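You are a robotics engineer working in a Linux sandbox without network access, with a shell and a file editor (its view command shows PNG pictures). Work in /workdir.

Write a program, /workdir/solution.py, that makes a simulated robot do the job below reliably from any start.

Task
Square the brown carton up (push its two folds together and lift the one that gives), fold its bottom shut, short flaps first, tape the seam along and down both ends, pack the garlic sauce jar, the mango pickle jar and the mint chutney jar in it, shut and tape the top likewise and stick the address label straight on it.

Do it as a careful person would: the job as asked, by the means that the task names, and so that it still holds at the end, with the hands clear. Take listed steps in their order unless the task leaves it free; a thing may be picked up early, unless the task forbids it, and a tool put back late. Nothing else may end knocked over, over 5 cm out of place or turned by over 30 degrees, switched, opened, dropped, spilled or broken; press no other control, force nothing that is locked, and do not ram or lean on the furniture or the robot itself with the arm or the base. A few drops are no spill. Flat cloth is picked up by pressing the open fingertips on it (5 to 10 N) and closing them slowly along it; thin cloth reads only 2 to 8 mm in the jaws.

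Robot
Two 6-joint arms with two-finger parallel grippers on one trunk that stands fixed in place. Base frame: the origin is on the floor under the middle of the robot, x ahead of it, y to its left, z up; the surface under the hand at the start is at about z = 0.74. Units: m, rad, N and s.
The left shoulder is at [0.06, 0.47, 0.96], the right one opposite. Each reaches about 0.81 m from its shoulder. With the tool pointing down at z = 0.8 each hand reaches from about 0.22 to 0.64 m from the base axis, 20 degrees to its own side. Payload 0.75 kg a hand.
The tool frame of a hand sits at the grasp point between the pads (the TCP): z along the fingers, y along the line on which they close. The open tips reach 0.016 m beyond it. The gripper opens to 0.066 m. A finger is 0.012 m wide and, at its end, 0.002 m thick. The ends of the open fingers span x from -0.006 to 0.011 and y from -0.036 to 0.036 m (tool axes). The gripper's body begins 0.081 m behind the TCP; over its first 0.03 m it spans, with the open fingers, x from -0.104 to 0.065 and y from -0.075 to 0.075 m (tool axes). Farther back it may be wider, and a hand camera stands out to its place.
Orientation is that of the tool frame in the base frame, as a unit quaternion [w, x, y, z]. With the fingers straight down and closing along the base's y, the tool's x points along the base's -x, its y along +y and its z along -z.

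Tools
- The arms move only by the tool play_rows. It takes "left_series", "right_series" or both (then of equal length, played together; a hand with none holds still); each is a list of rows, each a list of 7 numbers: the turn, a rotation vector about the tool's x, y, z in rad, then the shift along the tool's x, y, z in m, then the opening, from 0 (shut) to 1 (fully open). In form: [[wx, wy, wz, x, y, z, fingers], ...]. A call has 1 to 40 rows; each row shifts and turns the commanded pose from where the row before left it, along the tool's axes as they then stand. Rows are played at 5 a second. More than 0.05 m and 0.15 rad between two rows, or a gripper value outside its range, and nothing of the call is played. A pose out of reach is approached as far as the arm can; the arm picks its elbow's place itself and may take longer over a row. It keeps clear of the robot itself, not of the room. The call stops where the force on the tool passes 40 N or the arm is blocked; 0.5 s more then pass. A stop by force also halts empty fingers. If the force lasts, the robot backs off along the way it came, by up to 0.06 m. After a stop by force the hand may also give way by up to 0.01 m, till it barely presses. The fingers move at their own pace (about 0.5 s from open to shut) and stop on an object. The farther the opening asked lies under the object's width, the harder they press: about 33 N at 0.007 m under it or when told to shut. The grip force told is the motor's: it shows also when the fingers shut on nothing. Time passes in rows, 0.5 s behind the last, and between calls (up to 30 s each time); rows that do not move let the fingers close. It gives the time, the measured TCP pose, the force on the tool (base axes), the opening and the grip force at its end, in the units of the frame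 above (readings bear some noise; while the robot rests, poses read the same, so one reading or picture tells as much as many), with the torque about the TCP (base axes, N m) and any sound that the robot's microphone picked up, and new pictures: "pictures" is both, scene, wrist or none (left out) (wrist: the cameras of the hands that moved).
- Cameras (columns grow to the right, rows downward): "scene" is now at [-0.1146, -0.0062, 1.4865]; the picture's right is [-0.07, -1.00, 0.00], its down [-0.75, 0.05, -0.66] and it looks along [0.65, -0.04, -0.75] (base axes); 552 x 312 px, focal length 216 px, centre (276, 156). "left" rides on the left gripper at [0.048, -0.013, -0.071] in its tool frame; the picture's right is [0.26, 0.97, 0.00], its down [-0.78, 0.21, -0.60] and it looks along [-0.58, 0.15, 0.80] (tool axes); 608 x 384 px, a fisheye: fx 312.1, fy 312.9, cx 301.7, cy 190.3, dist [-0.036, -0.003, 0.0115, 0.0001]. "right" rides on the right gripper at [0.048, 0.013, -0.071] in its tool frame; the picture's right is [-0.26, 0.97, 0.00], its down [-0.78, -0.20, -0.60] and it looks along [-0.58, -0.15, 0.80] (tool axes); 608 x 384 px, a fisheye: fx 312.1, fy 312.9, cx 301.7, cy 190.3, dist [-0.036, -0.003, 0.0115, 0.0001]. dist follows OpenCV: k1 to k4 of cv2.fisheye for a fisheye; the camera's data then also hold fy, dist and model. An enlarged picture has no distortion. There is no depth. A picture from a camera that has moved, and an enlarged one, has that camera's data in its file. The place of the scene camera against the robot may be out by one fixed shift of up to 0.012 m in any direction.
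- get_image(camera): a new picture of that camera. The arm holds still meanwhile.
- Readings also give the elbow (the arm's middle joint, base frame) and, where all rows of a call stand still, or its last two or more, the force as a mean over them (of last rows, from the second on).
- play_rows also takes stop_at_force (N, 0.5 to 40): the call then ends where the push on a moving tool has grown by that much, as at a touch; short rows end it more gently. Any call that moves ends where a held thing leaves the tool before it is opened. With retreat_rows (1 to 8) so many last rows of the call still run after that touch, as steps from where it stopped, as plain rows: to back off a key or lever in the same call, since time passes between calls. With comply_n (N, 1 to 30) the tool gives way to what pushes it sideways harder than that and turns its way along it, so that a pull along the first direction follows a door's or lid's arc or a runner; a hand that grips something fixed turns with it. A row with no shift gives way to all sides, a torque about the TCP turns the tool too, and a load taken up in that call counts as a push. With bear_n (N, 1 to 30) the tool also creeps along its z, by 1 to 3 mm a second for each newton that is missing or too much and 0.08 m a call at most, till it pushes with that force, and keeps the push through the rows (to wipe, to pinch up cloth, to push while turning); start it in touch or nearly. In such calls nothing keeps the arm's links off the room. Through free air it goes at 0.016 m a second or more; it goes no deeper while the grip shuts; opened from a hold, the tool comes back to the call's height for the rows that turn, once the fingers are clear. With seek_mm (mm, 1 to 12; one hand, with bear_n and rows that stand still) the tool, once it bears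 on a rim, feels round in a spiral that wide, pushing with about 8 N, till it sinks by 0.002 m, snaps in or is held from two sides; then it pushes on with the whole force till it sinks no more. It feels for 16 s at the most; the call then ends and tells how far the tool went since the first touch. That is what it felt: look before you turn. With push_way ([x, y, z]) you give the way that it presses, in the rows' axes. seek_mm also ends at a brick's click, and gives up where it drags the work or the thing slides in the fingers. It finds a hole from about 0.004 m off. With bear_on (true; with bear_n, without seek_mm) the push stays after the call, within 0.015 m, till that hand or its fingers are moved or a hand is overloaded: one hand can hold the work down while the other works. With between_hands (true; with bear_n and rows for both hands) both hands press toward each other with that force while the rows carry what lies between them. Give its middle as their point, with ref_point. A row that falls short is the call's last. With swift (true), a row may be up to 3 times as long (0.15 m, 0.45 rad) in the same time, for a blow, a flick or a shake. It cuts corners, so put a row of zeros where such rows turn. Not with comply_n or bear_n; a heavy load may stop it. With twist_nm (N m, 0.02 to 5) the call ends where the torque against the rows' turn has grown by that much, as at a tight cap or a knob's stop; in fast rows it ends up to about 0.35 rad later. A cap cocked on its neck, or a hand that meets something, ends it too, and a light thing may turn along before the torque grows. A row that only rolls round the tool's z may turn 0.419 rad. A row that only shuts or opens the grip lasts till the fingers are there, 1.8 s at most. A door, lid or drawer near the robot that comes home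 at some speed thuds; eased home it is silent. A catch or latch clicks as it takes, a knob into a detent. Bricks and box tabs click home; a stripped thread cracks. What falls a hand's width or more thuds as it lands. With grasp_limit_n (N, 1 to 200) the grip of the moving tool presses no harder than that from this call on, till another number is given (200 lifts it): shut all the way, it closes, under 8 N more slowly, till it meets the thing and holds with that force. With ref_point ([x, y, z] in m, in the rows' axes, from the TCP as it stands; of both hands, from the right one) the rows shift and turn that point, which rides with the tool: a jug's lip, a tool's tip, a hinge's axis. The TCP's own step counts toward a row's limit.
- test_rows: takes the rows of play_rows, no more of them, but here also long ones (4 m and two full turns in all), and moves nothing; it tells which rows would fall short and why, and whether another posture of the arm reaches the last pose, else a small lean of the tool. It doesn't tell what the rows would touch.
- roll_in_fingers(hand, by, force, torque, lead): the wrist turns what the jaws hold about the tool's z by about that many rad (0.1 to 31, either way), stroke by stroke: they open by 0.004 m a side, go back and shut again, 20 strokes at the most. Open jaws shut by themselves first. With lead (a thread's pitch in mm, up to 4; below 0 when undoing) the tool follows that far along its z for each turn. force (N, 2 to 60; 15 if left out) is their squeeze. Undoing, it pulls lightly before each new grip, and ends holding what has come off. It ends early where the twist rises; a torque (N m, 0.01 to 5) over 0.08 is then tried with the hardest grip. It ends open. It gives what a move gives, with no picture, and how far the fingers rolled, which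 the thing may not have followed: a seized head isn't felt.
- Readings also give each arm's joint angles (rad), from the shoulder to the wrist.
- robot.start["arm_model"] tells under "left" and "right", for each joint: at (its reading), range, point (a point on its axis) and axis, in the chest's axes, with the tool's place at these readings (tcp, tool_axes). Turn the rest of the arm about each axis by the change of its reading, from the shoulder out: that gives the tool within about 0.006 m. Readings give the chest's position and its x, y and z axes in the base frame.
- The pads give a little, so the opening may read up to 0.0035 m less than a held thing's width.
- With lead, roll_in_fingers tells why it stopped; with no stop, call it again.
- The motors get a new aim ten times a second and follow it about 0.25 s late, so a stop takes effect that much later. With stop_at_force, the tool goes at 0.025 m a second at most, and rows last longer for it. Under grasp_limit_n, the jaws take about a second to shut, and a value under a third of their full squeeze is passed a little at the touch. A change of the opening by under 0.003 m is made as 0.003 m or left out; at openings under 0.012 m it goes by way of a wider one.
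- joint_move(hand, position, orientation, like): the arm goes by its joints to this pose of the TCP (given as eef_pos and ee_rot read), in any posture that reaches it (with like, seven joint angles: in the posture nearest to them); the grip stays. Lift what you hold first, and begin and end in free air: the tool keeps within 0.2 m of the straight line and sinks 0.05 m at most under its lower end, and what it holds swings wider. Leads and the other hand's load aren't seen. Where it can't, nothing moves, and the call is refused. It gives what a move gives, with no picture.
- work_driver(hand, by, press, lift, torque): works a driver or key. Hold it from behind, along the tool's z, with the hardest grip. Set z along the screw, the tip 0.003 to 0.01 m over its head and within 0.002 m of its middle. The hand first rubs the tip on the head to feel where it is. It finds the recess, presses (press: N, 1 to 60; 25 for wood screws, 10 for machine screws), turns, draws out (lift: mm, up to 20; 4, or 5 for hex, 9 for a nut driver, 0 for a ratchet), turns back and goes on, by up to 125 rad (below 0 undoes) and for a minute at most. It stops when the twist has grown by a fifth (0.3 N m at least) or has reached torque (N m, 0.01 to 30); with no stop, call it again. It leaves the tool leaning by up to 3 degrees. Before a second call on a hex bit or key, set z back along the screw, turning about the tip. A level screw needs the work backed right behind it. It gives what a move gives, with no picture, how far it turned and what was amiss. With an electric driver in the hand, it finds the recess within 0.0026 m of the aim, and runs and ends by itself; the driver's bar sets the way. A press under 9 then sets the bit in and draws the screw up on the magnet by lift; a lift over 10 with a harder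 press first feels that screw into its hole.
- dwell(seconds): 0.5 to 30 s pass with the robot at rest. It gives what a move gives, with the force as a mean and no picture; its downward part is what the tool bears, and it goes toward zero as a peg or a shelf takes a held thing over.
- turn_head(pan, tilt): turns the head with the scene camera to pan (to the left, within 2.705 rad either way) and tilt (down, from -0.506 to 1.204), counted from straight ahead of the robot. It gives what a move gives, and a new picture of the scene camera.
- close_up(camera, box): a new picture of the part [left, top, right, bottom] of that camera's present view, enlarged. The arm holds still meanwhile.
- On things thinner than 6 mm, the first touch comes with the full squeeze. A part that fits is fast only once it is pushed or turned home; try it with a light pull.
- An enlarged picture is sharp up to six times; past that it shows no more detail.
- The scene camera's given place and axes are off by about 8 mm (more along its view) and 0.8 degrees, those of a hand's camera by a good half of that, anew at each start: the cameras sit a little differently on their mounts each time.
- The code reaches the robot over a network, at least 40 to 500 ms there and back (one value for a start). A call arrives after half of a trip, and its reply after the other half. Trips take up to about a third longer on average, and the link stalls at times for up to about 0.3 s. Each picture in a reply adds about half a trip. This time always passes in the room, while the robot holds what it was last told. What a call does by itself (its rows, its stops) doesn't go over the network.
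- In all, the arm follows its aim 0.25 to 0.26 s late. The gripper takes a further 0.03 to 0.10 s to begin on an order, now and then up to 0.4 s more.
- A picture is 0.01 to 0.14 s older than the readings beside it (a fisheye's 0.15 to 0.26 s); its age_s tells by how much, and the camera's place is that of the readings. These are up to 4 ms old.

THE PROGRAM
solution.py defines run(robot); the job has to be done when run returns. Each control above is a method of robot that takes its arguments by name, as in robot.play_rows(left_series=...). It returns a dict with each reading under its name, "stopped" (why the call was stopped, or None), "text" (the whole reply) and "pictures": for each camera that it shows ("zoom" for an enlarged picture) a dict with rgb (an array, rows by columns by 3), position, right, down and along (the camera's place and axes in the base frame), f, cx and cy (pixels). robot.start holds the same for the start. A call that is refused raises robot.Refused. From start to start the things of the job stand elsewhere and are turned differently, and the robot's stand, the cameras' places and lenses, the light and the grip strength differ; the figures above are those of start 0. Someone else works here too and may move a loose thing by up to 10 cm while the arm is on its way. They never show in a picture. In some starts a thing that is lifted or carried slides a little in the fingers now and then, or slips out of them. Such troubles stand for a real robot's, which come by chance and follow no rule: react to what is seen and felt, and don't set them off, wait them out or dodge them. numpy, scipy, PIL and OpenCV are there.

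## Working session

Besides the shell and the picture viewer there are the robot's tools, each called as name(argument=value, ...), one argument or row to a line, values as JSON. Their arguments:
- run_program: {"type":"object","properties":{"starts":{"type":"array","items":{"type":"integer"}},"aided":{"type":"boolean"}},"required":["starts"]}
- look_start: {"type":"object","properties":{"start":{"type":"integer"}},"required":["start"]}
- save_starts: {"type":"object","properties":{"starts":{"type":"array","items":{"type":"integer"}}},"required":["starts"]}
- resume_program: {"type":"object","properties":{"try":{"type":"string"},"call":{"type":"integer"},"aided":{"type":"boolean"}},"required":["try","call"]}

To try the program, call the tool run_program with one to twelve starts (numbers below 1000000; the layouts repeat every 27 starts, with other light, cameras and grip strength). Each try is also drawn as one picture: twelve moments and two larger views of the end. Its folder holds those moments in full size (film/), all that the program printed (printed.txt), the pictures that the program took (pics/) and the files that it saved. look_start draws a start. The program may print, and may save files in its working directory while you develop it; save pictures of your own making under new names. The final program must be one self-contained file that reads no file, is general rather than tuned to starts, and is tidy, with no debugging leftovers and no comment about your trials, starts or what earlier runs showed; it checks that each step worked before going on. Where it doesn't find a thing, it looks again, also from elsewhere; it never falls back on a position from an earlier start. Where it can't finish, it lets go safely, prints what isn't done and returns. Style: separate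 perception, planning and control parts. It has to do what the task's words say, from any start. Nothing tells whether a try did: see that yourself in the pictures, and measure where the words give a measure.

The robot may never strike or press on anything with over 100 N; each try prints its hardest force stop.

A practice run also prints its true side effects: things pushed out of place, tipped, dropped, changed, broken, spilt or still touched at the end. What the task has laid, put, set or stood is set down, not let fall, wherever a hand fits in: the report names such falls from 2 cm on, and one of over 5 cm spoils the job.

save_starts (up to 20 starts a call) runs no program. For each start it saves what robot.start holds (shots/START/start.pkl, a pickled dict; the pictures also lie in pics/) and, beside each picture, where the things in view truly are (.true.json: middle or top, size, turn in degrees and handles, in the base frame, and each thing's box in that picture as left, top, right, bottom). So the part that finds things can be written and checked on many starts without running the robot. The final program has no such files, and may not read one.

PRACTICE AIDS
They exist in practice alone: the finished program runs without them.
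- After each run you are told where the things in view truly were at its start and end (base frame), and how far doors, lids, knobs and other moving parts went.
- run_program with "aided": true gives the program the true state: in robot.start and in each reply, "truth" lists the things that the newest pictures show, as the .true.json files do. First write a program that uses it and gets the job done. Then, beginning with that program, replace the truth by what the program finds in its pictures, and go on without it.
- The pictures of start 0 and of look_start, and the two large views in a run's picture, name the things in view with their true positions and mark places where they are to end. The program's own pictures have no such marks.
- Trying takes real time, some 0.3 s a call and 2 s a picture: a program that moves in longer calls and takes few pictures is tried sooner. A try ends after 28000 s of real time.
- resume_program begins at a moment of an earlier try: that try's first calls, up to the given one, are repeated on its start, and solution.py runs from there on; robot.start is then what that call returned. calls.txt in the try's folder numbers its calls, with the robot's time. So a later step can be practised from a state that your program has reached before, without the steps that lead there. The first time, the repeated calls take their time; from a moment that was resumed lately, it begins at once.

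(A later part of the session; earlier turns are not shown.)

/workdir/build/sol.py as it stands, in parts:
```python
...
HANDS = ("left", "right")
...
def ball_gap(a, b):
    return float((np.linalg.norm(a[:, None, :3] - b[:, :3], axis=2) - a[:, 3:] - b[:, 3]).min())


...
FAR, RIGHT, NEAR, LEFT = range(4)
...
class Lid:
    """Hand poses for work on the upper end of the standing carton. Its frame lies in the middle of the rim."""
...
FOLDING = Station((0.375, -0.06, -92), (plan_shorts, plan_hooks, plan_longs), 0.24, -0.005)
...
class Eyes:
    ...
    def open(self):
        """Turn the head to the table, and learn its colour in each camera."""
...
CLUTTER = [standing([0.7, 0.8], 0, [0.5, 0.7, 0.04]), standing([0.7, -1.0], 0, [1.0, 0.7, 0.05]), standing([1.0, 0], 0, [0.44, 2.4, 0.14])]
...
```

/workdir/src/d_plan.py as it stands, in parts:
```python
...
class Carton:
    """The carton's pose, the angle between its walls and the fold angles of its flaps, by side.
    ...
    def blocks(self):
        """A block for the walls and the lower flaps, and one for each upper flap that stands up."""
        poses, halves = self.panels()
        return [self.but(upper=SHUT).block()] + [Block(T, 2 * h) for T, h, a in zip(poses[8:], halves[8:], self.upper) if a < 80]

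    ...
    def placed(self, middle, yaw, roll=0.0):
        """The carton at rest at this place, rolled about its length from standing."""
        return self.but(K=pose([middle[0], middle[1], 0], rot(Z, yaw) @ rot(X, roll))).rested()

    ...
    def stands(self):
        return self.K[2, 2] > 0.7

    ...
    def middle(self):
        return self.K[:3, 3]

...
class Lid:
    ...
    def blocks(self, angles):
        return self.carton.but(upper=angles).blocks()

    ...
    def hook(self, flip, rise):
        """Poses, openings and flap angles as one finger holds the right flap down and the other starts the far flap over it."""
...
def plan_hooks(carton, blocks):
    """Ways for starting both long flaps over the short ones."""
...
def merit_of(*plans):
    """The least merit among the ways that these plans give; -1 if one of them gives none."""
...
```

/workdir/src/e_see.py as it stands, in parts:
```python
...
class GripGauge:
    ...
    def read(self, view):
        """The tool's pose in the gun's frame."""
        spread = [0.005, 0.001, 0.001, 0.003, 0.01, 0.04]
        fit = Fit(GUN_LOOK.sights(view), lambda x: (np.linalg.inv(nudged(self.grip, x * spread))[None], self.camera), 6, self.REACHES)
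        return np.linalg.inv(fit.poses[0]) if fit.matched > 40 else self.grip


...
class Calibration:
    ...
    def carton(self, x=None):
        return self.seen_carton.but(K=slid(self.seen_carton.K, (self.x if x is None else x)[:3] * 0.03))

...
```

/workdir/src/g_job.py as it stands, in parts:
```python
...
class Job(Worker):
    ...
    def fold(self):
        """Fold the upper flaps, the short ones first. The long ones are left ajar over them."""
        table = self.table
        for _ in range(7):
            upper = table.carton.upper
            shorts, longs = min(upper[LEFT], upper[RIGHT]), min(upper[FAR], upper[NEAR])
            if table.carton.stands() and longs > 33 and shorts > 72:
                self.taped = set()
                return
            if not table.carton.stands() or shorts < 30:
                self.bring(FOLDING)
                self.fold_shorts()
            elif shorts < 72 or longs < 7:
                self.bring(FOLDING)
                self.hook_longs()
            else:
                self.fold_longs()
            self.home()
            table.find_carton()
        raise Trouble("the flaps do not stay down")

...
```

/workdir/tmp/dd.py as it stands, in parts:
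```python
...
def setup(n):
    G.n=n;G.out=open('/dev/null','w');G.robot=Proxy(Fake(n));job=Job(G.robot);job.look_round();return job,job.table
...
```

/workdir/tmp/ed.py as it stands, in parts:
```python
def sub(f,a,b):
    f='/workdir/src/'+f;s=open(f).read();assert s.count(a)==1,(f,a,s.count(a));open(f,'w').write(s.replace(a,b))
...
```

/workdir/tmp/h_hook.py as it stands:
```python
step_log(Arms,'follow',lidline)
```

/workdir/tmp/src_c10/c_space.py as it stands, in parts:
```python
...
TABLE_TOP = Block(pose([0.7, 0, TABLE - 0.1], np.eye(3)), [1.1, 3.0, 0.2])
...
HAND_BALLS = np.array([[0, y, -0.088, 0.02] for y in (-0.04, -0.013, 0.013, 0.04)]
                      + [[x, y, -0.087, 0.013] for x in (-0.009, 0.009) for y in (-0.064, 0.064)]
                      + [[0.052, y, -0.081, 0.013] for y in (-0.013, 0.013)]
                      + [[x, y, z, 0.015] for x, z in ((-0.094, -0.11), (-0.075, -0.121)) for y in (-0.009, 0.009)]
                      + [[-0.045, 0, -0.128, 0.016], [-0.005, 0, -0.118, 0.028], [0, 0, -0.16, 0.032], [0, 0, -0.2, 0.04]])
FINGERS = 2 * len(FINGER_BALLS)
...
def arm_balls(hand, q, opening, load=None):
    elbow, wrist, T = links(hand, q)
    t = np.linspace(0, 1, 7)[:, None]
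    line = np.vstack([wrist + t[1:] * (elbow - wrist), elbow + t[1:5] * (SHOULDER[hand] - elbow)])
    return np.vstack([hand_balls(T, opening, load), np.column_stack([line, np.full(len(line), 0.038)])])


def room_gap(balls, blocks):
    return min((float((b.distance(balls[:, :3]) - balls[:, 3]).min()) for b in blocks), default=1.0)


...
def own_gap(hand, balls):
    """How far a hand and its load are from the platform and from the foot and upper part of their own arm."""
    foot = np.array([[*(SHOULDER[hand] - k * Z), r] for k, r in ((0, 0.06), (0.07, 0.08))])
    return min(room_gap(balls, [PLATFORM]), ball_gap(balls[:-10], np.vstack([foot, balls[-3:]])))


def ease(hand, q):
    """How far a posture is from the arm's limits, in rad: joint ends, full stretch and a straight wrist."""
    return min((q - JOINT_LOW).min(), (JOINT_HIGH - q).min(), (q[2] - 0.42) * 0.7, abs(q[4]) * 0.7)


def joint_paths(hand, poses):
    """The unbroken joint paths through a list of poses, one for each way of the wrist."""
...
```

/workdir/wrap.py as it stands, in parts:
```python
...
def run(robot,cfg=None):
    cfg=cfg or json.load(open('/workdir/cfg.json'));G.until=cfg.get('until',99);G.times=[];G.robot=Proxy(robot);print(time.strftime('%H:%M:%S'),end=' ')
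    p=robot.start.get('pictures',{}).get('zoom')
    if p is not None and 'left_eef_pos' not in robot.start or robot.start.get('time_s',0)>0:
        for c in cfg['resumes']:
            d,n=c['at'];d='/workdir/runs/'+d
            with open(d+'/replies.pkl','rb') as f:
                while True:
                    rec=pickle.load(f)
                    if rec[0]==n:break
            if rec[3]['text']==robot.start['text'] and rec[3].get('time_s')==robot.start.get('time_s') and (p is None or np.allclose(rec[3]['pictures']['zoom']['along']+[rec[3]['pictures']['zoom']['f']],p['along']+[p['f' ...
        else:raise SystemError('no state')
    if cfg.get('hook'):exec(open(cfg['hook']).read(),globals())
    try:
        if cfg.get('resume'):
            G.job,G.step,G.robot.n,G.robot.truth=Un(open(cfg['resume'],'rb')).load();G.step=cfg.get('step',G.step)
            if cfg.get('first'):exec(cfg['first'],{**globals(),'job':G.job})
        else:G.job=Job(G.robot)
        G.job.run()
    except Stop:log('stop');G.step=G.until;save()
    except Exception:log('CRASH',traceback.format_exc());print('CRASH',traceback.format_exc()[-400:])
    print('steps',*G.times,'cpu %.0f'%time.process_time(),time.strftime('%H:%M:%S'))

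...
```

```bash
cd /workdir; cat src/f_table.py; cat build.py; cat rp.py
```

```text
from e_see import *

# ======================================================================
# Perception: the cameras and the table
# ======================================================================

class Eyes:
    """Takes pictures, and gives them as views from where the cameras truly are."""

    def __init__(self, robot, arms):
        self.robot, self.arms = robot, arms
        self.calibration = self.lens = self.tint = None

    def open(self):
        """Turn the head to the table, and learn its colour in each camera."""
        start = self.robot.start
        mounts = {h: np.linalg.inv(read_pose(start, h)) @ camera_pose(start["pictures"][h]) for h in HANDS}
        pictures = {"scene": self.arms.take(self.robot.turn_head(pan=-0.1, tilt=0.9))["pictures"]["scene"]}
        self.calibration = Calibration(mounts, camera_pose(pictures["scene"]))
        pictures.update({h: self._picture(h) for h in HANDS})
        self.lens = {name: View(picture, None, 0.0) for name, picture in pictures.items()}
        pictures["scene"] = self._picture("scene", *WHOLE_TABLE)
        self.tint = {name: table_tint([picture]) for name, picture in pictures.items()}

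    def joints(self, name):
        return None if name == "scene" else self.arms.read_joints(name)

    def place(self, name):
        return self.calibration.camera(name, self.joints(name))

    def _picture(self, name, point=None, half=None):
        if point is None or name != "scene":
            return self.arms.take(self.robot.get_image(camera=name))["pictures"][name]
        lens, T = self.lens[name], self.place(name)
        size = np.array(lens.rgb.shape[1::-1])
        reach = np.minimum(half * lens.f[0] / np.linalg.norm(point - T[:3, 3]) * size / size[0], size / 2)
        centre = np.clip(lens.project(point, T), reach, size - reach)
        box = np.clip(np.r_[centre - reach, centre + reach], 0, np.r_[size, size])
        return self.arms.take(self.robot.close_up(camera=name, box=box.tolist()))["pictures"]["zoom"]

    def look(self, name, point=None, half=None):
        """A view through a camera; through the scene camera, of this much to either side of a point."""
        picture = self._picture(name, point, half)
        given = self.calibration.given_scene if name == "scene" else camera_pose(picture)
        return View(picture, self.place(name) @ np.linalg.inv(given) @ camera_pose(picture), self.tint[name])


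WHOLE_TABLE = (np.array([0.48, -0.08, 0.76]), 0.85)
BOARD_SIZE, LABEL_HEIGHT = np.array([0.23, 0.11, 0.009]), 0.075
UNSEEN = [standing([0.7, 0], 0, [1.0, 2.4, 0.11]), standing([0.9, -0.1], 0, [0.6, 0.9, 0.28])]
CLUTTER = [standing([0.7, 0.8], 0, [0.5, 0.7, 0.04]), standing([0.7, -1.0], 0, [1.0, 0.7, 0.05]), standing([1.0, 0], 0, [0.44, 2.4, 0.14])]


class Table:
    """Where the things on the table were last seen."""

    def __init__(self, eyes):
        self.eyes = eyes
        self.edge = self.carton = self.gun = self.label = self.board = self.leaflet = None
        self.jars, self.packed = {}, []
        self.perhaps = []

    # ---- as obstacles

    def jar_posts(self, but=()):
        return [jar_post(foot) for name, foot in self.jars.items() if name not in (*but, *self.eyes.arms.held())]

    def blocks(self, but=()):
        """Blocks round all things but the carton, those named and those in the hands."""
        blocks = CLUTTER + self.jar_posts(but)
        if "board" not in but:
            blocks.append(standing(self.board[:3, 3], yaw_of(self.board[:3, 0]), BOARD_SIZE))
        blocks.append(Block(self.leaflet @ pose([0.0965, 0, 0.121], rot(Y, 30)), [0.046, 0.42, 0.306]))
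        feeder = apply(self.label, [0.033 if "label" in but else 0.021, 0, 0])
        blocks.append(standing(feeder, yaw_of(self.label[:3, 0]), [0.118 if "label" in but else 0.142, 0.12, LABEL_HEIGHT - 0.004 * ("label" in but)]))
        if "tape gun" not in (*but, *self.eyes.arms.held()):
            blocks += gun_blocks(self.gun)
        return blocks

    def all_blocks(self, but=()):
        return UNSEEN if self.carton is None else self.blocks(but) + [self.carton.block()]

    # ---- finding things

    def locate(self, look, T, within, turn):
        """The pose of a thing that was within this distance and turn of T. If it is not seen there, look wider, and from the hands."""
        for camera, reach in (("scene", within), ("scene", within + 0.15), ("left", within + 0.15), ("right", within + 0.15)):
            U = look.find(self.eyes.look(camera, T[:3, 3], max(1.9 * (look.size + reach), 0.2)), T, reach, turn)
            if U is not None and camera == "scene" and reach > 0.05:
                closer = look.find(self.eyes.look(camera, U[:3, 3], max(1.6 * look.size, 0.2)), U, 0.03, 7)
                U = U if closer is None else closer
            if U is not None:
                return U
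        raise Trouble(f"the {look.name} is not to be seen")

    def survey(self):
        """Find everything, knowing only which part of the table each thing is kept on."""
        view = self.eyes.look("scene", *WHOLE_TABLE)
        self.edge = find_edge(view)

        def anywhere(look, middle, within, turn):
            T = pose(middle, np.eye(3))
            U = look.find(view, T, within, turn)
            return self.locate(look, T, within, turn) if U is None else self.locate(look, U, 0.03, 7)

        self.leaflet = anywhere(LEAFLET_LOOK, [0.7, -0.1, TABLE], 0.25, 35)
        self.gun = anywhere(GUN_LOOK, [0.47, -0.44, GUN_HEIGHT], 0.22, 56)
        self.label = anywhere(LABEL_LOOK, [0.54, 0.23, TABLE + LABEL_HEIGHT], 0.22, 56)
        self.jars = {name: anywhere(look, [0.38, 0.24, TABLE + BOARD_SIZE[2]], 0.25, 0)[:3, 3] for name, look in JAR_LOOKS.items()}
        feet = np.array(list(self.jars.values()))
        row = np.linalg.svd(feet - feet.mean(axis=0))[2][0]
        self.board = pose([*feet.mean(axis=0)[:2], TABLE], rot(Z, yaw_of(row)))
        self.carton = lying_flat([0.45, -0.1], -90)
        self.find_carton(0.3, 60)

    def ground(self, point):
        """The spot under a point where a jar would stand."""
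        on_board = (np.abs(apply(np.linalg.inv(self.board), point)[:2]) < BOARD_SIZE[:2] / 2).all()
        return np.array([point[0], point[1], TABLE + BOARD_SIZE[2] * on_board])

    def find_jar(self, name, hand=None):
        """Find a jar again, through a hand's camera if that sees it. Gives how far it was from where it was thought to be."""
        old = self.jars[name]
        look, T = JAR_LOOKS[name], pose(old, np.eye(3))
        U = look.find(self.eyes.look(hand), T, 0.05, 0) if hand else None
        U = self.locate(look, T, 0.03, 0) if U is None else U
        if self.ground(U[:3, 3])[2] != old[2]:
            U = self.locate(look, pose(self.ground(U[:3, 3]), np.eye(3)), 0.03, 0)
        self.jars[name] = U[:3, 3]
        return float(np.linalg.norm(self.jars[name] - old))

    def confirm_packed(self, name, foot, hand):
        """See that a jar stands on this spot in the carton."""
        T = pose(foot, np.eye(3))
        if all(JAR_LOOKS[name].find(self.eyes.look(camera, foot, 0.2), T, 0.04, 0) is None for camera in (hand, "scene")):
            raise Trouble(f"the {name} is not to be seen in the carton")
        del self.jars[name]
        self.packed.append(name)

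    def spots(self):
        """Spots between the arms where a jar can stand, on the table or on the board."""
        grid = np.array([self.ground([x, y, 0]) for x in np.arange(self.edge + 0.045, 0.5, 0.02) for y in np.arange(-0.1, 0.13, 0.02)])
        beyond = (np.abs(apply(np.linalg.inv(self.board), grid)[:, :2]) - BOARD_SIZE[:2] / 2).max(axis=1)
        return grid[np.abs(beyond) > JAR_RADIUS + 0.008]

    def find_gun(self, hand=None):
        old = self.gun
        U = GUN_LOOK.find(self.eyes.look(hand), old, 0.04, 7) if hand else None
        self.gun = self.locate(GUN_LOOK, old, 0.03, 35) if U is None else U
        return float(np.linalg.norm(apply(self.gun, GUN_GRIP[:3, 3]) - apply(old, GUN_GRIP[:3, 3])))

    def find_label(self, hand=None):
        old = self.label
        U = LABEL_LOOK.find(self.eyes.look(hand), old, 0.03, 7) if hand else None
        self.label = self.locate(LABEL_LOOK, old, 0.03, 35) if U is None else U
        return float(np.linalg.norm(apply(self.label, LABEL_PINCH) - apply(old, LABEL_PINCH)))

    def expect(self, carton, *others):
        """Note how the carton is going to be, and how else it may turn out."""
        self.carton, self.perhaps = carton, others

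    def find_carton(self, within=0.05, turn=28):
        """Find the carton again, within this distance and turn of a state that it is expected in."""
        states = [self.carton, *self.perhaps]
        for camera, reach, swing in (("scene", within, turn), ("scene", within + 0.15, 90), ("left", 0.2, 90), ("right", 0.2, 90)):
            view = self.view_of_carton(None, camera, 1.8 * max(reach - 0.05, 0))
            found = [search_carton(view, state, reach, np.linspace(-swing, swing, 2 * (swing // 7) + 1)) for state in states]
            found = [c for c, score in sorted(found, key=lambda f: -f[1])[:3] if score > 0.4]
            if found and camera == "scene" and reach > 0.05:
                view = self.view_of_carton(found[0])
            carton, share = max((match_carton(view, c) for c in found), key=lambda f: f[1], default=(None, 0.0))
            if share > 0.5:
                return self.expect(carton)
        raise Trouble("the carton is not to be seen as it should be")

    def find_all(self):
        for name in self.jars:
            self.find_jar(name)
        self.find_gun()
        self.find_carton()

    def view_of_carton(self, carton=None, camera="scene", more=0.0):
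        carton = carton or self.carton
        return self.eyes.look(camera, carton.middle(), 1.35 * np.linalg.norm(carton.block().half) + more)

    def carton_is_still(self):
        """Whether what the hands leave to be seen of the carton is where it was."""
        carton, share = fit_carton(self.view_of_carton(), self.carton, 0.008)
        return share > 0.25 and alike(carton.K, self.carton.K)

    def confirm_label(self, place):
        """See that the label lies straight at this place on the carton."""
        seen = LABEL_LOOK.find(self.eyes.look("scene", place[:3, 3], 0.2), place, 0.04, 21)
        if seen is None or not alike(seen, pose(seen[:3, 3], place[:3, :3]), 1.4):
            raise Trouble("the label is not seen to lie straight on the carton")
"""build.py [final]: concatenates src/*.py into build/sol.py; with 'final' also into solution.py"""
import glob,re,sys,os
parts=[re.sub(r'(?m)^from [a-z]_\w+ import \*\n','',open(f).read()).strip('\n') for f in sorted(glob.glob('/workdir/src/*.py'),key=lambda f:{'b':'f2'}.get(os.path.basename(f)[0],os.path.basename(f)[0]+'1'))]
text='\n\n\n'.join(parts)+'\n'
os.makedirs('/workdir/build',exist_ok=True);open('/workdir/build/sol.py','w').write(text)
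if 'final' in sys.argv:open('/workdir/solution.py','w').write(text)
print(len(text.split('\n')),'lines')
"""Offline access to recorded runs."""
import sys,os,glob,pickle
sys.path.insert(0,'/workdir')
import wrap
from wrap import *
G.save=False
def folder(r,n):return '/workdir/runs/%03d_start%d'%(r,n)
@functools.cache
def numbers(d):
    R=records(d);return dict(zip([k for k in R if not isinstance(R[k][2],str) and R[k][2]['pictures']][::-1],sorted({int(f.split('_')[0]) for f in os.listdir(d+'/pics')})[::-1]))
@functools.cache
def records(d):
    out={}
    with open(d+'/replies.pkl','rb') as f:
        while True:
            try:n,name,kw,r=pickle.load(f)
            except EOFError:return out
            out[n]=(name,kw,r)
def with_rgb(d,n,r):
    if isinstance(r,str):return r
    return {**r,'pictures':{k:{**v,'rgb':cv2.imread('%s/pics/%03d_%s.png'%(d,numbers(d)[n],k))[...,::-1].copy()} for k,v in r['pictures'].items()}}
class Replay:
    """Gives the recorded pictures in order; a motion gives the last reading before the next picture."""
    class Refused(Exception):pass
    def __init__(s,d,n=0):s.d=d;s.R=records(d);s.n=n;s.start=with_rgb(d,0,s.R[0][2]) if n==0 else {}
    def __getattr__(s,name):
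        def call(**kw):
            seen=('get_image','close_up','turn_head')
            nxt=min([k for k in s.R if k>s.n and s.R[k][0] in seen],default=None)
            if nxt is None:raise Stop
            if name in seen:
                while s.R[nxt][0]!=name or s.R[nxt][1].get('camera')!=kw.get('camera'):nxt=min(k for k in s.R if k>nxt)
                s.n=nxt;G.robot.n=nxt;return with_rgb(s.d,nxt,s.R[nxt][2])
            k=max(k for k in s.R if k<nxt and not isinstance(s.R[k][2],str) and 'left_eef_pos' in s.R[k][2])
            return {**s.R[k][2],'stopped':None,'text':''}
        return call
def state(d,n,out=None):
    G.out=out or sys.stdout;G.robot=Proxy(Replay(d,n),n)
    if n==0:G.job=Job(G.robot)
    else:G.job,G.step,G.robot.n,G.robot.truth=Un(open('%s/st/%d.pkl'%(d,n),'rb')).load()
    return G.job
def view_at(job,d,n,R=None):
    """The view of call n under the job's calibration."""
    R=R or records(d);r=with_rgb(d,n,R[n][2]);name=R[n][1].get('camera','scene');p=list(r['pictures'].values())[0];e=job.eyes
    k=max(k for k in R if k<=n and not isinstance(R[k][2],str) and 'left_eef_pos' in R[k][2]);job.arms.reading=R[k][2]
    given=e.calibration.given_scene if name=='scene' else camera_pose(p)
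    return View(p,e.place(name)@np.linalg.inv(given)@camera_pose(p),e.tint[name])
def show(ims,cols,name='/workdir/tmp/m.png',scale=1):
    ims=[np.dstack([np.uint8(np.clip(i,0,1)*255)]*3) if i.ndim==2 else i for i in ims];ims=[cv2.resize(i,None,fx=scale,fy=scale,interpolation=cv2.INTER_AREA) for i in ims]
    H=max(i.shape[0] for i in ims);W=max(i.shape[1] for i in ims);ims=[np.pad(i,((0,H-i.shape[0]),(0,W-i.shape[1]),(0,0))) for i in ims];ims+=[ims[0]*0]*(-len(ims)%cols)
    cv2.imwrite(name,np.vstack([np.hstack(ims[i:i+cols]) for i in range(0,len(ims),cols)])[...,::-1])
def draw(v,c,col=(0,255,255)):
    poses,halves=c.panels();B=Boxes(halves,0.004);W,px,_=B.edges(v,poses);d=W-v.T[:3,3];n=np.linalg.norm(d,axis=1);im=v.rgb.copy()
    for x,y in px[first_hit(v.T[:3,3],d/n[:,None],poses,halves)>n-0.001].round().astype(int):
        if 0<=x<im.shape[1] and 0<=y<im.shape[0]:im[y,x]=col
    return im
def explain(hand,poses,opening,blocks,work=None,load=None):
    for path in joint_paths(hand,poses) or [None]:
        if path is None:print('  no path');continue
        r=[]
        for i,q in enumerate(path):
            b=arm_balls(hand,q,opening,load);r.append([ease(hand,q)/.25,room_gap(b,blocks)/.03,own_gap(hand,b)/.03,(0.01+room_gap(b[FINGERS:FINGERS+len(HAND_BALLS)],[TABLE_TOP]+(work[i] if work else [])))/.03])
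        r=np.array(r);print('  ease/room/own/work',r.min(0).round(2),r.argmin(0),'of',len(r),path[0].round(1),path[-1].round(1))
```

```bash
cd /workdir; cat src/a_geometry.py; cat tmp/dd.py; cat tmp/ed.py
```

```text
import functools
import itertools
import re

import cv2
import numpy as np
from scipy.optimize import least_squares
from scipy.spatial.transform import Rotation

# ======================================================================
# Geometry
# ======================================================================

X, Y, Z = np.eye(3)
CORNERS = np.array(list(itertools.product((-1, 1), repeat=3)), float)
HANDS = ("left", "right")
OTHER = {"left": "right", "right": "left"}


class Trouble(Exception):
    """A step could not be done."""


class Halted(Trouble):
    """The arms were stopped on their way."""


class Slipped(Halted):
    """A hand has lost what it held."""


def unit(v):
    v = np.asarray(v, float)
    return v / np.linalg.norm(v)


def level(v):
    """The horizontal unit vector under v."""
    return unit([v[0], v[1], 0.0])


def rot(axis, degrees):
    return Rotation.from_rotvec(unit(axis) * np.radians(degrees)).as_matrix()


def rot_exp(v):
    return Rotation.from_rotvec(np.asarray(v, float)).as_matrix()


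def rot_log(R):
    return Rotation.from_matrix(R).as_rotvec()


def heading(degrees):
    return rot(Z, degrees) @ X


def yaw_of(v):
    return float(np.degrees(np.arctan2(v[1], v[0])))


def pose(p, R):
    T = np.eye(4)
    T[:3, :3], T[:3, 3] = R, p
    return T


def axes(z, y=None, x=None):
    """Tool axes with the fingers along z, and y or x as near as can be to the one given."""
    z = unit(z)
    if y is None:
        y = np.cross(z, x)
    y = np.asarray(y, float)
    y = unit(y - z * (y @ z))
    return np.column_stack([np.cross(y, z), y, z])


def lean(toward, degrees):
    """A finger direction that points down and, by this angle, toward a level direction."""
    t = np.radians(degrees)
    return np.asarray(toward) * np.sin(t) - Z * np.cos(t)


def put(spot, point, R):
    """The tool pose with axes R that brings a spot of the tool to a point of the room."""
    return pose(np.asarray(point) - R @ np.asarray(spot, float), R)


def apply(T, p):
    return np.asarray(p, float) @ T[:3, :3].T + T[:3, 3]


def shifted(T, d):
    return pose(T[:3, 3] + d, T[:3, :3])


def turned(T, R, about):
    return pose(about + R @ (T[:3, 3] - about), R @ T[:3, :3])


def blend(A, B, t):
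    turn = rot_log(A[:3, :3].T @ B[:3, :3])
    return pose(A[:3, 3] + (B[:3, 3] - A[:3, 3]) * t, A[:3, :3] @ rot_exp(turn * t))


def apart(A, B):
    """Distance and angle between two poses."""
    return np.linalg.norm(B[:3, 3] - A[:3, 3]), np.linalg.norm(rot_log(A[:3, :3].T @ B[:3, :3]))


def alike(A, B, times=1.0):
    """Whether two poses are within a centimetre and a tenth of a radian of each other, or so many times that."""
    distance, angle = apart(A, B)
    return distance < 0.01 * times and angle < 0.1 * times


# ======================================================================
# Arm model
# ======================================================================

SHOULDER = {"left": np.array([0.06, 0.47, 0.96]), "right": np.array([0.06, -0.47, 0.96])}
MIRROR = {"left": -1.0, "right": 1.0}
UPPER_ARM, FOREARM, HAND_LENGTH, ELBOW_SET = 0.3059, 0.300, 0.1997, np.arctan2(0.06, 0.3)
JOINT_LOW = np.array([-3.054, -1.815, 0.035, -3.054, -1.8326, -3.054])
JOINT_HIGH = np.array([3.054, 1.2217, 3.106, 3.054, 2.199, 3.054])
JOINT_STIFFNESS = np.array([300.0, 350.0, 380.0, 90.0, 90.0, 15.0])
JAW = 0.066
TIP = 0.016


def _rz(a):
    c, s = np.cos(a), np.sin(a)
    return np.array([[c, -s, 0], [s, c, 0], [0, 0, 1]])


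def _ry(a):
    c, s = np.cos(a), np.sin(a)
    return np.array([[c, 0, s], [0, 1, 0], [-s, 0, c]])


def links(hand, q):
    """Elbow, wrist and tool pose at the joint angles q."""
    m = MIRROR[hand]
    waist = _rz(m * q[0])
    elbow = SHOULDER[hand] + waist @ _ry(q[1] + ELBOW_SET)[:, 2] * UPPER_ARM
    fore = waist @ _ry(q[1] + q[2])
    wrist = elbow + fore[:, 2] * FOREARM
    R = fore @ _rz(m * q[3]) @ _ry(q[4]) @ _rz(m * q[5])
    return elbow, wrist, pose(wrist + R[:, 2] * HAND_LENGTH, R)


def forward(hand, q):
    return links(hand, q)[2]


def postures(hand, T):
    """The joint angles that reach a pose: wrist bent forward first, then backward."""
    m = MIRROR[hand]
    d = T[:3, 3] - T[:3, 2] * HAND_LENGTH - SHOULDER[hand]
    reach = np.linalg.norm(d)
    if not 0.12 < reach < UPPER_ARM + FOREARM - 0.002:
        return []
    waist, pitch = np.arctan2(d[1], d[0]), np.arctan2(np.hypot(d[0], d[1]), d[2])
    upper = pitch - np.arccos((UPPER_ARM**2 + reach**2 - FOREARM**2) / (2 * UPPER_ARM * reach))
    fore = pitch + np.arccos((FOREARM**2 + reach**2 - UPPER_ARM**2) / (2 * FOREARM * reach))
    M = (_rz(waist) @ _ry(fore)).T @ T[:3, :3]
    return [np.array([m * waist, upper - ELBOW_SET, fore - upper + ELBOW_SET,
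                      m * np.arctan2(s * M[1, 2], s * M[0, 2]), s * np.arccos(np.clip(M[2, 2], -1, 1)),
                      m * np.arctan2(s * M[2, 1], -s * M[2, 0])]) for s in (1, -1)]


def inverse(hand, T, near):
    """The joint angles for a pose that follow on from the angles near, or None."""
    found = postures(hand, T)
    for q in found:
        q[[3, 5]] += 2 * np.pi * np.round((near - q)[[3, 5]] / (2 * np.pi))
    return min(found, key=lambda q: np.abs(q - near).sum(), default=None)


def drawn_in(hand, T, most=0.02):
    """A pose that is just out of reach, drawn toward the shoulder till it is in reach."""
    d = T[:3, 3] - T[:3, 2] * HAND_LENGTH - SHOULDER[hand]
    return shifted(T, -unit(d) * np.clip(np.linalg.norm(d) - (UPPER_ARM + FOREARM - 0.003), 0, most))


def within_limits(q, margin=0.09):
    return q is not None and (q > JOINT_LOW + margin).all() and (q < JOINT_HIGH - margin).all()


def joint_lag(hand, q):
    """How far the soft joints rest from their command: the sag, and half the friction band."""
    m = MIRROR[hand]
    elbow, wrist, T = links(hand, q)
    out = _rz(m * q[0])[:, 0]
    upper, fore, tool = (elbow - SHOULDER[hand]) @ out, (wrist - elbow) @ out, T[:3, 2] @ out
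    frame = _rz(m * q[0]) @ _ry(q[1] + q[2])
    weight = np.cross(T[:3, 2], -Z)
    sag = [0.0, 2 + 66 * upper + 42 * fore + 4 * tool, 4.0,
           6 * m * weight @ frame[:, 2], 6 * weight @ (frame @ _rz(m * q[3]))[:, 1], 0.0]
    band = [3.0, 10.4 + 28 * upper + 15.7 * fore, 7.5, 3.3, 4.6, 3.4]
    return np.array(sag) * 1e-3, np.array(band) * 1e-3


def jacobian(hand, q, spot=(0, 0, 0)):
    """How a spot of the tool shifts (first three rows) and the tool turns with each joint."""
    T, columns = forward(hand, q), []
    for d in np.eye(6) * 1e-5:
        U = forward(hand, q + d)
        columns.append(np.r_[apply(U, spot) - apply(T, spot), rot_log(U[:3, :3] @ T[:3, :3].T)])
    return np.column_stack(columns) / 1e-5
import sys;sys.path.insert(0,'/workdir')
from dry import *
def setup(n):
    G.n=n;G.out=open('/dev/null','w');G.robot=Proxy(Fake(n));job=Job(G.robot);job.look_round();return job,job.table
def explain(hand,poses,opening,blocks,work=None,load=None):
    for path in joint_paths(hand,poses) or [None]:
        if path is None:print('  no path');continue
        r=[]
        for i,q in enumerate(path):
            b=arm_balls(hand,q,opening,load);r.append([ease(hand,q)/.25,room_gap(b,blocks)/.03,own_gap(hand,b)/.03,(0.01+room_gap(b[FINGERS:FINGERS+len(HAND_BALLS)],[TABLE_TOP]+(work[i] if work else [])))/.03])
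        r=np.array(r);print('  ease/room/own/work',r.min(0).round(2),r.argmin(0),'of',len(r),path[0].round(1),path[-1].round(1))
def sub(f,a,b):
    f='/workdir/src/'+f;s=open(f).read();assert s.count(a)==1,(f,a,s.count(a));open(f,'w').write(s.replace(a,b))
def cut(f,a,b,new):
    f='/workdir/src/'+f;s=open(f).read();assert s.count(a)==1,(f,a,s.count(a));i=s.index(a);j=s.index(b,i) if b else len(s);open(f,'w').write(s[:i]+new+s[j:])
```

```bash
cd /workdir; cat runs/082_start219/log.txt | cut -c1-230 | sed -n 1,60p
```

```text
   2     2 == looking the table over
  16     6 find_carton (478 -144 744) y-96.7 sq0 lies up[0, 0, 0, 0] lo[0, 0, 0, 0]  
  32    40 add left not found 
  41    63 add left not found 
  76   138 find_carton (479 -123 744) y-97.4 sq0 lies up[0, 0, 0, 0] lo[0, 0, 0, 0]  
  76   138 look_round zero L[-0.8 -0.1  0.5  0.5  0.8 -2.3] R[ 0.7  0.2 -0.5  0.7 -1.1  3.7] looks 15 [9s]
  76   138 == squaring the carton up
  76   138 > bring SQUARING
  76   138   place [(470 -95 744) y-77.0 sq0 lies up[0, 0, 0, 0] lo[0, 0, 0, 0] 0.3146] 
  76   138   > carry (470 -95 744) y-77.0 sq0 lies up[0, 0, 0, 0] lo[0, 0, 0, 0]
  76   138     > start r:0:1.00
  86   160     find_carton (474 -114 744) y-96.4 sq0 lies up[0, 0, 0, 0] lo[0, 0, 0, 0]  
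  86   160   place [(470 -95 744) y-77.0 sq0 lies up[0, 0, 0, 0] lo[0, 0, 0, 0] 0.3146] 
  86   160   > carry (470 -95 744) y-77.0 sq0 lies up[0, 0, 0, 0] lo[0, 0, 0, 0]
  86   160     > start r:0:1.00
  91   170       settle right FAILED miss (1 -2 -1) 
  98   180     find_carton (473 -98 744) y-79.3 sq0 lies up[0, 0, 0, 0] lo[0, 0, 0, 0]  
  98   180 > start l::0.22 r::0.36
 108   195 touch_folds slack (-4 0 -1) 
 116   203 lift_fold (26, 0.046) 
 135   248 find_carton (474 -162 813) y-79.9 sq83 lies up[0, 0, 0, 0] lo[0, 0, 0, 0] | TRUE (474 -171 813) y-79.4 z[0.98 0.18 0.  ] sq82  
 135   248 == folding the bottom shut
 135   248 > bring FOLDING
 135   248   place [(375 -60 861) y-92.0 sq83 lies up[0, 0, 0, 0] lo[0, 0, 0, 0] 0.1541] [23s]
 135   248   > carry (375 -60 861) y-92.0 sq83 lies up[0, 0, 0, 0] lo[0, 0, 0, 0]
 135   248     > start r:(6,45,1,0.0):0.51
 139   283     grasp right carton gap 0.0025 miss (-1 -0 -2) 
 145   295     find_carton (384 -60 861) y-92.9 sq97 stands up[7, -1, -4, 2] lo[0, 0, 0, 0] | TRUE (376 -67 860) y-92.8 z[-0.   -0.01 -1.  ] sq82  
 145   295 > fold_shorts
 145   295   > start l:(-1,15):0.48 r:(-1,15):0.48
 152   314 find_carton (383 -60 861) y-91.1 sq93 stands up[7, 47, -5, 45] lo[0, 0, 0, 0] | TRUE (375 -66 860) y-91.0 z[-0.   -0.01 -1.  ] sq87 lb43 rb43 
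 152   314 > bring FOLDING
 152   314 > hook_longs
 152   314   > start l:(1,33):0.30 r:(1,33):0.30
 157   326     settle left FAILED miss (1 -0 -0) 
 167   340   insist {'left': 0.012, 'right': 0.016} 
 170   349 find_carton (389 -64 861) y-109.0 sq90 stands up[23, 76, 19, 84] lo[0, 0, 0, 0] | TRUE (382 -70 861) y-108.6 z[-0. -0. -1.] sq90 bb19 fb19 rb81 
 170   349 > fold_longs
 170   349   > start l:(1,35,15):0.97 r:(1,35,15):0.97
 175   361   STOPPED stopped in row 10 (left hand): the force on the tool passed its limit at 40 N (the readings are from after the stop); the commanded pose is now the measured one
 177   362 PRINT Trouble in folding the bottom shut: stopped in row 10 (left hand): the force on the tool passed its limit at 40 N (the readings are from after the stop)
 177   362 > recover
 177   362   > withdraw left
 179   366   > withdraw right
 183   373   find_jar garlic sauce jar None (316 424 749) moved 0.1 | TRUE (313 415 782) y-81.0 tilt0 
 184   373   find_jar mango pickle jar None (328 344 749) moved 0.1 | TRUE (325 336 782) y-81.0 tilt0 
 185   373   find_jar mint chutney jar None (340 265 749) moved 0.1 | TRUE (337 257 782) y-81.0 tilt0 
 186   373   find_gun None (437 -383 769) y-12.5 moved 0.2 | TRUE (437 -395 769) y-13.0 tilt0 
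 187   373   find_carton (345 16 861) y-116.8 sq80 stands up[31, 72, 54, 78] lo[0, 0, 0, 0] | TRUE (325 24 860) y-116.4 z[-0.    0.01 -1.  ] sq90 fb18 lb80 rb80 
 187   373 > fold_longs
 187   373   > start l:(1,35,15):0.97 r:(1,35,15):0.97
 189   380   carton_is_still NO | TRUE (326 24 861) y-116.3 z[ 0.    0.01 -1.  ] sq90 bb18 bt1 fb18 lb80 rb80 
 194   385   find_carton (319 75 861) y-26.0 sq74 stands up[14, 72, 54, 78] lo[0, 0, 0, 0] | TRUE (325 24 860) y-116.4 z[-0.    0.01 -1.  ] sq90 fb18 lb80 rb80 
 194   385 PRINT Trouble in folding the bottom shut: the hands find no way round the carton
 194   385 > recover
 195   385   find_jar garlic sauce jar None (316 424 749) moved 0.0 | TRUE (313 415 782) y-81.0 tilt0 
 196   385   find_jar mango pickle jar None (328 344 749) moved 0.1 | TRUE (325 336 782) y-81.0 tilt0 
 197   385   find_jar mint chutney jar None (340 265 749) moved 0.0 | TRUE (337 257 782) y-81.0 tilt0 
 198   385   find_gun None (437 -383 769) y-12.5 moved 0.0 | TRUE (437 -395 769) y-13.0 tilt0 
 201   385   find_carton (327 30 861) y-117.2 sq89 stands up[17, 66, 19, 84] lo[0, 0, 0, 0] | TRUE (325 24 860) y-116.4 z[-0.    0.01 -1.  ] sq90 fb18 lb80 rb80 
```

```bash
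cd /workdir; python3 - <<'E'
import re
s=open('wrap.py').read()
s=s.replace("np.allclose(rec[3]['pictures']['zoom']['along']+[rec[3]['pictures']['zoom']['f']],p['along']+[p['f']])","np.allclose(np.r_[rec[3]['pictures']['zoom']['along'],rec[3]['pictures']['zoom']['f']],np.r_[p['along'],p['f']])")
open('wrap.py','w').write(s)
E
cat > tmp/d9.py <<'E'
from dd import *
for xy in ((0.375,-0.06),(0.39,-0.06),(0.36,-0.06),(0.375,-0.04),(0.375,-0.08)):
  c=Carton(np.eye(4)).placed(xy,-92)
  print(xy,[round(merit_of(lambda:p(c,CLUTTER)),2) for p in FOLDING.plans])
c=Carton(np.eye(4)).placed((0.375,-0.06),-92)
for hand in HANDS:
    lid=Lid(c,hand=='left')
    for flip,rise in itertools.product((1,-1),(33,38,43)):
        poses,grips,angles=lid.hook(flip,rise)
        work=[lid.blocks((a,60 if i<2 else 90,a,90)) for i,a in enumerate(angles)]
        print(hand,flip,rise)
        for path in joint_paths(hand,poses):
            r=[]
            for i,q in enumerate(path):
                b=arm_balls(hand,q,grips[i]);r.append([ease(hand,q)/.25,own_gap(hand,b)/.03,(0.01+room_gap(b[FINGERS:FINGERS+len(HAND_BALLS)],[TABLE_TOP]+work[i]))/.03])
            r=np.array(r);print('   ',r.min(0).round(2),r.argmin(0))
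E
cd tmp; python3 d9.py; cat ../src/c_space.py
```

```text
(0.375, -0.06) [0.49, 0.42, 0.97]
(0.39, -0.06) [0.49, 0.42, 0.97]
(0.36, -0.06) [0.49, 0.42, 0.97]
(0.375, -0.04) [0.49, 0.42, 0.97]
(0.375, -0.08) [0.49, 0.42, 0.97]
left 1 33
    [1.01 2.94 0.42] [1 2 3]
    [1.01 2.94 0.42] [1 2 3]
left 1 38
    [0.93 3.25 0.23] [2 2 3]
    [0.93 3.25 0.23] [2 2 3]
left 1 43
    [0.97 3.59 0.17] [0 2 3]
    [1.   3.59 0.17] [2 2 3]
left -1 33
    [1.01 3.93 0.42] [1 2 3]
    [1.01 3.93 0.42] [1 2 3]
left -1 38
    [0.93 4.15 0.23] [2 2 3]
    [0.93 4.15 0.23] [2 2 3]
left -1 43
    [1.   4.38 0.17] [2 2 3]
    [0.97 4.38 0.17] [0 2 3]
right 1 33
    [2.38 5.36 0.42] [6 2 3]
right 1 38
    [2.27 5.41 0.23] [6 2 3]
    [0.51 5.41 0.23] [6 2 3]
right 1 43
    [2.22 5.44 0.17] [6 2 3]
    [1.05 5.44 0.17] [6 2 3]
right -1 33
    [2.36 5.36 0.42] [0 2 3]
right -1 38
    [0.51 5.41 0.23] [6 2 3]
    [2.27 5.41 0.23] [6 2 3]
right -1 43
    [1.05 5.44 0.17] [6 2 3]
    [2.22 5.44 0.17] [6 2 3]
from a_geometry import *

# ======================================================================
# Planning: free space
# ======================================================================

TABLE = 0.74
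HOME = {"left": pose([0.25, 0.42, 1.08], axes(lean(X, 10), x=-X)), "right": pose([0.25, -0.42, 1.08], axes(lean(X, 10), x=-X))}


class Block:
    """A box that the arms keep clear of."""

    def __init__(self, T, size):
        self.T, self.half = T, np.asarray(size, float) / 2

    def distance(self, points):
        d = np.abs((points - self.T[:3, 3]) @ self.T[:3, :3]) - self.half
        return np.linalg.norm(np.maximum(d, 0), axis=1) + np.minimum(d.max(axis=1), 0)


class Post(Block):
    """An upright cylinder that the arms keep clear of."""

    def __init__(self, foot, radius, height):
        super().__init__(pose(foot + Z * height / 2, np.eye(3)), [2 * radius, 2 * radius, height])

    def distance(self, points):
        p = points - self.T[:3, 3]
        d = np.column_stack([np.hypot(p[:, 0], p[:, 1]), np.abs(p[:, 2])]) - self.half[1:]
        return np.linalg.norm(np.maximum(d, 0), axis=1) + np.minimum(d.max(axis=1), 0)


def standing(middle, yaw, size):
    """A block that stands on the table."""
    return Block(pose([middle[0], middle[1], TABLE + size[2] / 2], rot(Z, yaw)), size)


PLATFORM = Block(pose([-0.125, 0, 0.7], np.eye(3)), [0.6, 1.24, 0.28])
TABLE_TOP = Block(pose([0.7, 0, TABLE - 0.1], np.eye(3)), [1.1, 3.0, 0.2])

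FINGER_BALLS = np.array([[0.0, 0.001, 0.010, 0.006], [0.0, 0.005, -0.006, 0.011], [0.0, 0.017, -0.064, 0.016]]
                        + [[s * x, y, z, 0.012] for s in (-1, 1) for x, y, z in ((0.009, 0.012, -0.027), (0.016, 0.017, -0.05))])
HAND_BALLS = np.array([[0, y, -0.088, 0.02] for y in (-0.04, -0.013, 0.013, 0.04)]
                      + [[x, y, -0.087, 0.013] for x in (-0.009, 0.009) for y in (-0.064, 0.064)]
                      + [[0.052, y, -0.081, 0.013] for y in (-0.013, 0.013)]
                      + [[x, y, z, 0.015] for x, z in ((-0.094, -0.11), (-0.075, -0.121)) for y in (-0.009, 0.009)]
                      + [[-0.045, 0, -0.128, 0.016], [-0.005, 0, -0.118, 0.028], [0, 0, -0.16, 0.032], [0, 0, -0.2, 0.04]])
FINGERS = 2 * len(FINGER_BALLS)


def hand_balls(T, opening, load=None):
    """Balls (x, y, z, radius) that fill a hand at this pose, the fingers first, and what it holds."""
    finger = FINGER_BALLS + [0, opening * JAW / 2, 0, 0]
    balls = np.vstack([finger, finger * [1, -1, 1, 1], HAND_BALLS] + ([] if load is None else [load]))
    return np.column_stack([apply(T, balls[:, :3]), balls[:, 3]])


def arm_balls(hand, q, opening, load=None):
    elbow, wrist, T = links(hand, q)
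    t = np.linspace(0, 1, 7)[:, None]
    line = np.vstack([wrist + t[1:] * (elbow - wrist), elbow + t[1:5] * (SHOULDER[hand] - elbow)])
    return np.vstack([hand_balls(T, opening, load), np.column_stack([line, np.full(len(line), 0.038)])])


def room_gap(balls, blocks):
    return min((float((b.distance(balls[:, :3]) - balls[:, 3]).min()) for b in blocks), default=1.0)


def ball_gap(a, b):
    return float((np.linalg.norm(a[:, None, :3] - b[:, :3], axis=2) - a[:, 3:] - b[:, 3]).min())


def own_gap(hand, balls):
    """How far a hand and its load are from the platform and from the foot and upper part of their own arm."""
    foot = np.array([[*(SHOULDER[hand] - k * Z), r] for k, r in ((0, 0.06), (0.07, 0.08))])
    return min(room_gap(balls, [PLATFORM]), ball_gap(balls[:-10], np.vstack([foot, balls[-3:]])))


def ease(hand, q):
    """How far a posture is from the arm's limits, in rad: joint ends, full stretch and a straight wrist."""
    return min((q - JOINT_LOW).min(), (JOINT_HIGH - q).min(), (q[2] - 0.42) * 0.7, abs(q[4]) * 0.7)


def joint_paths(hand, poses):
    """The unbroken joint paths through a list of poses, one for each way of the wrist."""
    found = []
    for q in postures(hand, poses[0]):
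        path = [q]
        for T in poses[1:]:
            q = inverse(hand, T, path[-1])
            if q is None or np.abs(q - path[-1]).max() > 1.2:
                break
            path.append(q)
        if len(path) == len(poses) and all(within_limits(q) for q in path):
            found.append(path)
    return found


def between(a, b, step=0.08):
    n = int(np.abs((b - a) * [1.5, 1.5, 1, 0.6, 0.6, 0.4]).max() / step) + 2
    return [a + (b - a) * t for t in np.linspace(0, 1, n)]


def find_route(start, goal, gap, wanted=0.03):
    """Joint angles to pass on the way to a goal so that gap(q) stays near what is wanted or what the ends allow."""
    ends = [(q, min(gap(q), wanted)) for q in (start, goal)]

    def free(a, b):
        for q in between(a, b):
            needed = min(wanted, *(g + 0.03 * np.abs(q - e).max() for e, g in ends)) - 0.004
            if gap(q) < needed:
                return False
        return True

    if free(start, goal):
        return [goal]
    rng = np.random.default_rng(0)
    trees = [[[start]], [[goal]]]
    for turn in range(600):
        grown, other = trees[turn % 2], trees[1 - turn % 2]
        mix = rng.uniform()
        q = start * mix + goal * (1 - mix) + [0, -0.3, -0.1, 0, 0, 0] + rng.normal(size=6) * (0.2 + turn / 600)
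        q = np.clip(q, JOINT_LOW + 0.1, JOINT_HIGH - 0.1)
        branch = min(grown, key=lambda b: np.abs(b[-1] - q).sum() + 0.5 * len(b))
        if gap(q) < wanted or not free(branch[-1], q):
            continue
        grown.append(branch + [q])
        for rest in sorted(other, key=lambda b: np.abs(b[-1] - q).sum() + 0.5 * len(b))[:2]:
            if free(q, rest[-1]):
                route = grown[-1] + rest[::-1]
                return (route if turn % 2 == 0 else route[::-1])[1:]
    raise Trouble("there is no free way for the arm")
```

```bash
cd /workdir; grep -A6 "bring FOLDING" tmp/dry3/log.txt | cut -c1-170 | head -40; cat > tmp/d9.py <<'E'
from dd import *
job,table=setup(3)
for sq in (90,):
  for roll in (0,):
    c=Carton(np.eye(4),square=sq).placed((0.375,-0.06),-92)
    print(sq,[round(merit_of(lambda:p(c,table.blocks())),2) for p in FOLDING.plans], c.middle())
    c=Carton(np.eye(4),lower=SHUT).placed((0.375,-0.06),-92)
    print(sq,[round(merit_of(lambda:p(c,table.blocks())),2) for p in FOLDING.plans], c.middle())
c=Carton(np.eye(4)).placed((0.375,-0.06),-92)
w=plan_hooks(c,table.blocks());print([x.merit for x in w],[x.note for x in w],[round(ball_gap(a,b),3) for a,b in zip(w[0].balls,w[1].balls)])
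E
cd tmp; python3 d9.py
```

```text
  36    84 > bring FOLDING
  36    84   place [(375 -60 861) y-92.0 sq83 lies up[0, 0, 0, 0] lo[0, 0, 0, 0] 0.4165] 
  36    84   > carry (375 -60 861) y-92.0 sq83 lies up[0, 0, 0, 0] lo[0, 0, 0, 0]
  36    84     > start r:(6,45,1,0.0):0.47
  39    95     grasp right carton gap 0.0036 miss (-0 0 -0) 
  44   108     carton (375 -60 861) y-92.0 sq97 stands up[0, 0, 0, 0] lo[0, 0, 0, 0]
  44   108 > fold_shorts
--
  47   123 > bring FOLDING
  47   123 > hook_longs
  47   123   > start l:(1,33):0.14 r:(1,33):0.14
  57   148 carton (375 -60 861) y-92.0 sq97 stands up[28, 84, 28, 84] lo[0, 0, 0, 0]
  57   148 > fold_longs
  57   148   > start l:(1,45,15):0.97 r:(1,35,15):0.97
  61   163 carton (375 -60 861) y-92.0 sq97 stands up[45, 88, 45, 88] lo[0, 0, 0, 0]
--
 202   514 > bring FOLDING
 202   514   place [(375 -60 792) y-92.0 sq83 stands up[0, 0, 0, 0] lo[90, 90, 90, 90] 0.4165] 
 202   514   > carry (375 -60 792) y-92.0 sq83 stands up[0, 0, 0, 0] lo[90, 90, 90, 90]
 202   514     > start r:(10,0,1,0.0):1.00
 205   521     grasp right carton gap 0.0036 miss (-0 -0 0) 
 210   531     carton (375 -60 792) y-92.0 sq83 stands up[0, 0, 0, 0] lo[90, 90, 90, 90]
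 210   531 > fold_shorts
--
 213   546 > bring FOLDING
 213   546 > hook_longs
 213   546   > start l:(1,33):0.70 r:(1,33):0.70
 223   571 carton (375 -60 792) y-92.0 sq83 stands up[28, 84, 28, 84] lo[90, 90, 90, 90]
 223   571 > fold_longs
 223   571   > start l:(1,35,0):0.90 r:(1,35,15):0.97
 227   587 carton (375 -60 792) y-92.0 sq83 stands up[45, 88, 45, 88] lo[90, 90, 90, 90]
90 [0.49, 0.42, 0.97] [ 0.375 -0.06   0.861]
90 [0.31, 0.42, 0.9] [ 0.375  -0.06    0.7923]
[0.4164741430938221, 0.41647414309382286] [(1, 33), (1, 33)] [0.136, 0.136, 0.136, 0.134, 0.133, 0.127, 0.126, 0.134, 0.133, 0.132, 0.149]
```

```bash
cd /workdir; for d in runs/081_start10[2-9] runs/082_*; do echo $d $(tail -1 $d/calls.txt | cut -c1-60) $(stat -c %y $d/pics/* | sort | sed -n '1p;$p' | cut -c12-19); done; cat runs/082_start219/printed.txt | tail -3; cat solution.py
```

```text
runs/081_start102 61 135.1 s play_rows 00:00:00 00:00:00
runs/081_start103 63 144.4 s play_rows 00:00:00 00:00:00
runs/081_start104 62 134.5 s play_rows 00:00:00 00:00:00
runs/081_start105 60 125.5 s play_rows 00:00:00 00:00:00
runs/081_start106 62 136.3 s play_rows 00:00:00 00:00:00
runs/081_start107 62 133.7 s play_rows 00:00:00 00:00:00
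runs/081_start108 61 143.1 s play_rows 00:00:00 00:00:00
runs/081_start109 62 132.7 s play_rows 00:00:00 00:00:00
runs/082_start216 281 505.8 s close_up 00:00:00 00:00:00
runs/082_start217 48 23.5 s get_image 00:00:00 00:00:00
runs/082_start219 335 631.3 s play_rows 00:00:00 00:00:00
runs/082_start221 210 387.7 s play_rows 00:00:00 00:00:00
[330] Trouble in folding the bottom shut: stopped in row 11 (left hand): the force on the tool passed its limit at 40 N (the readings are from after the stop)
[335] Not done: folding the bottom shut, taping the bottom, turning the carton over, packing the jars, folding the top shut, taping the top, sticking the label on
steps 0:138 1:248 2:621 cpu 73
import sys
sys.path.insert(0, '/workdir')
from wrap import run
```

```bash
cd /workdir; cat > cfg.json <<'E'
{"until":2,"hook":"/workdir/tmp/h_pop.py","resumes":[{"at":["082_start219",152],"until":3,"hook":"/workdir/tmp/h_hook.py"}]}
E
cd tmp; python3 - <<'E'
from ed import *
sub('g_job.py',"""            shorts, longs = min(upper[LEFT], upper[RIGHT]), min(upper[FAR], upper[NEAR])
            if table.carton.stands() and longs > 33 and shorts > 72:""","""            shorts, longs = min(upper[LEFT], upper[RIGHT]), (upper[FAR], upper[NEAR])
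            if table.carton.stands() and min(longs) > 33 and shorts > 72:""")
sub('g_job.py',"elif shorts < 72 or longs < 7:","elif shorts < 72 or min(longs) < 7 or max(longs) < 22:")
E
cd ..; python3 build.py
```

```text
2558 lines
```

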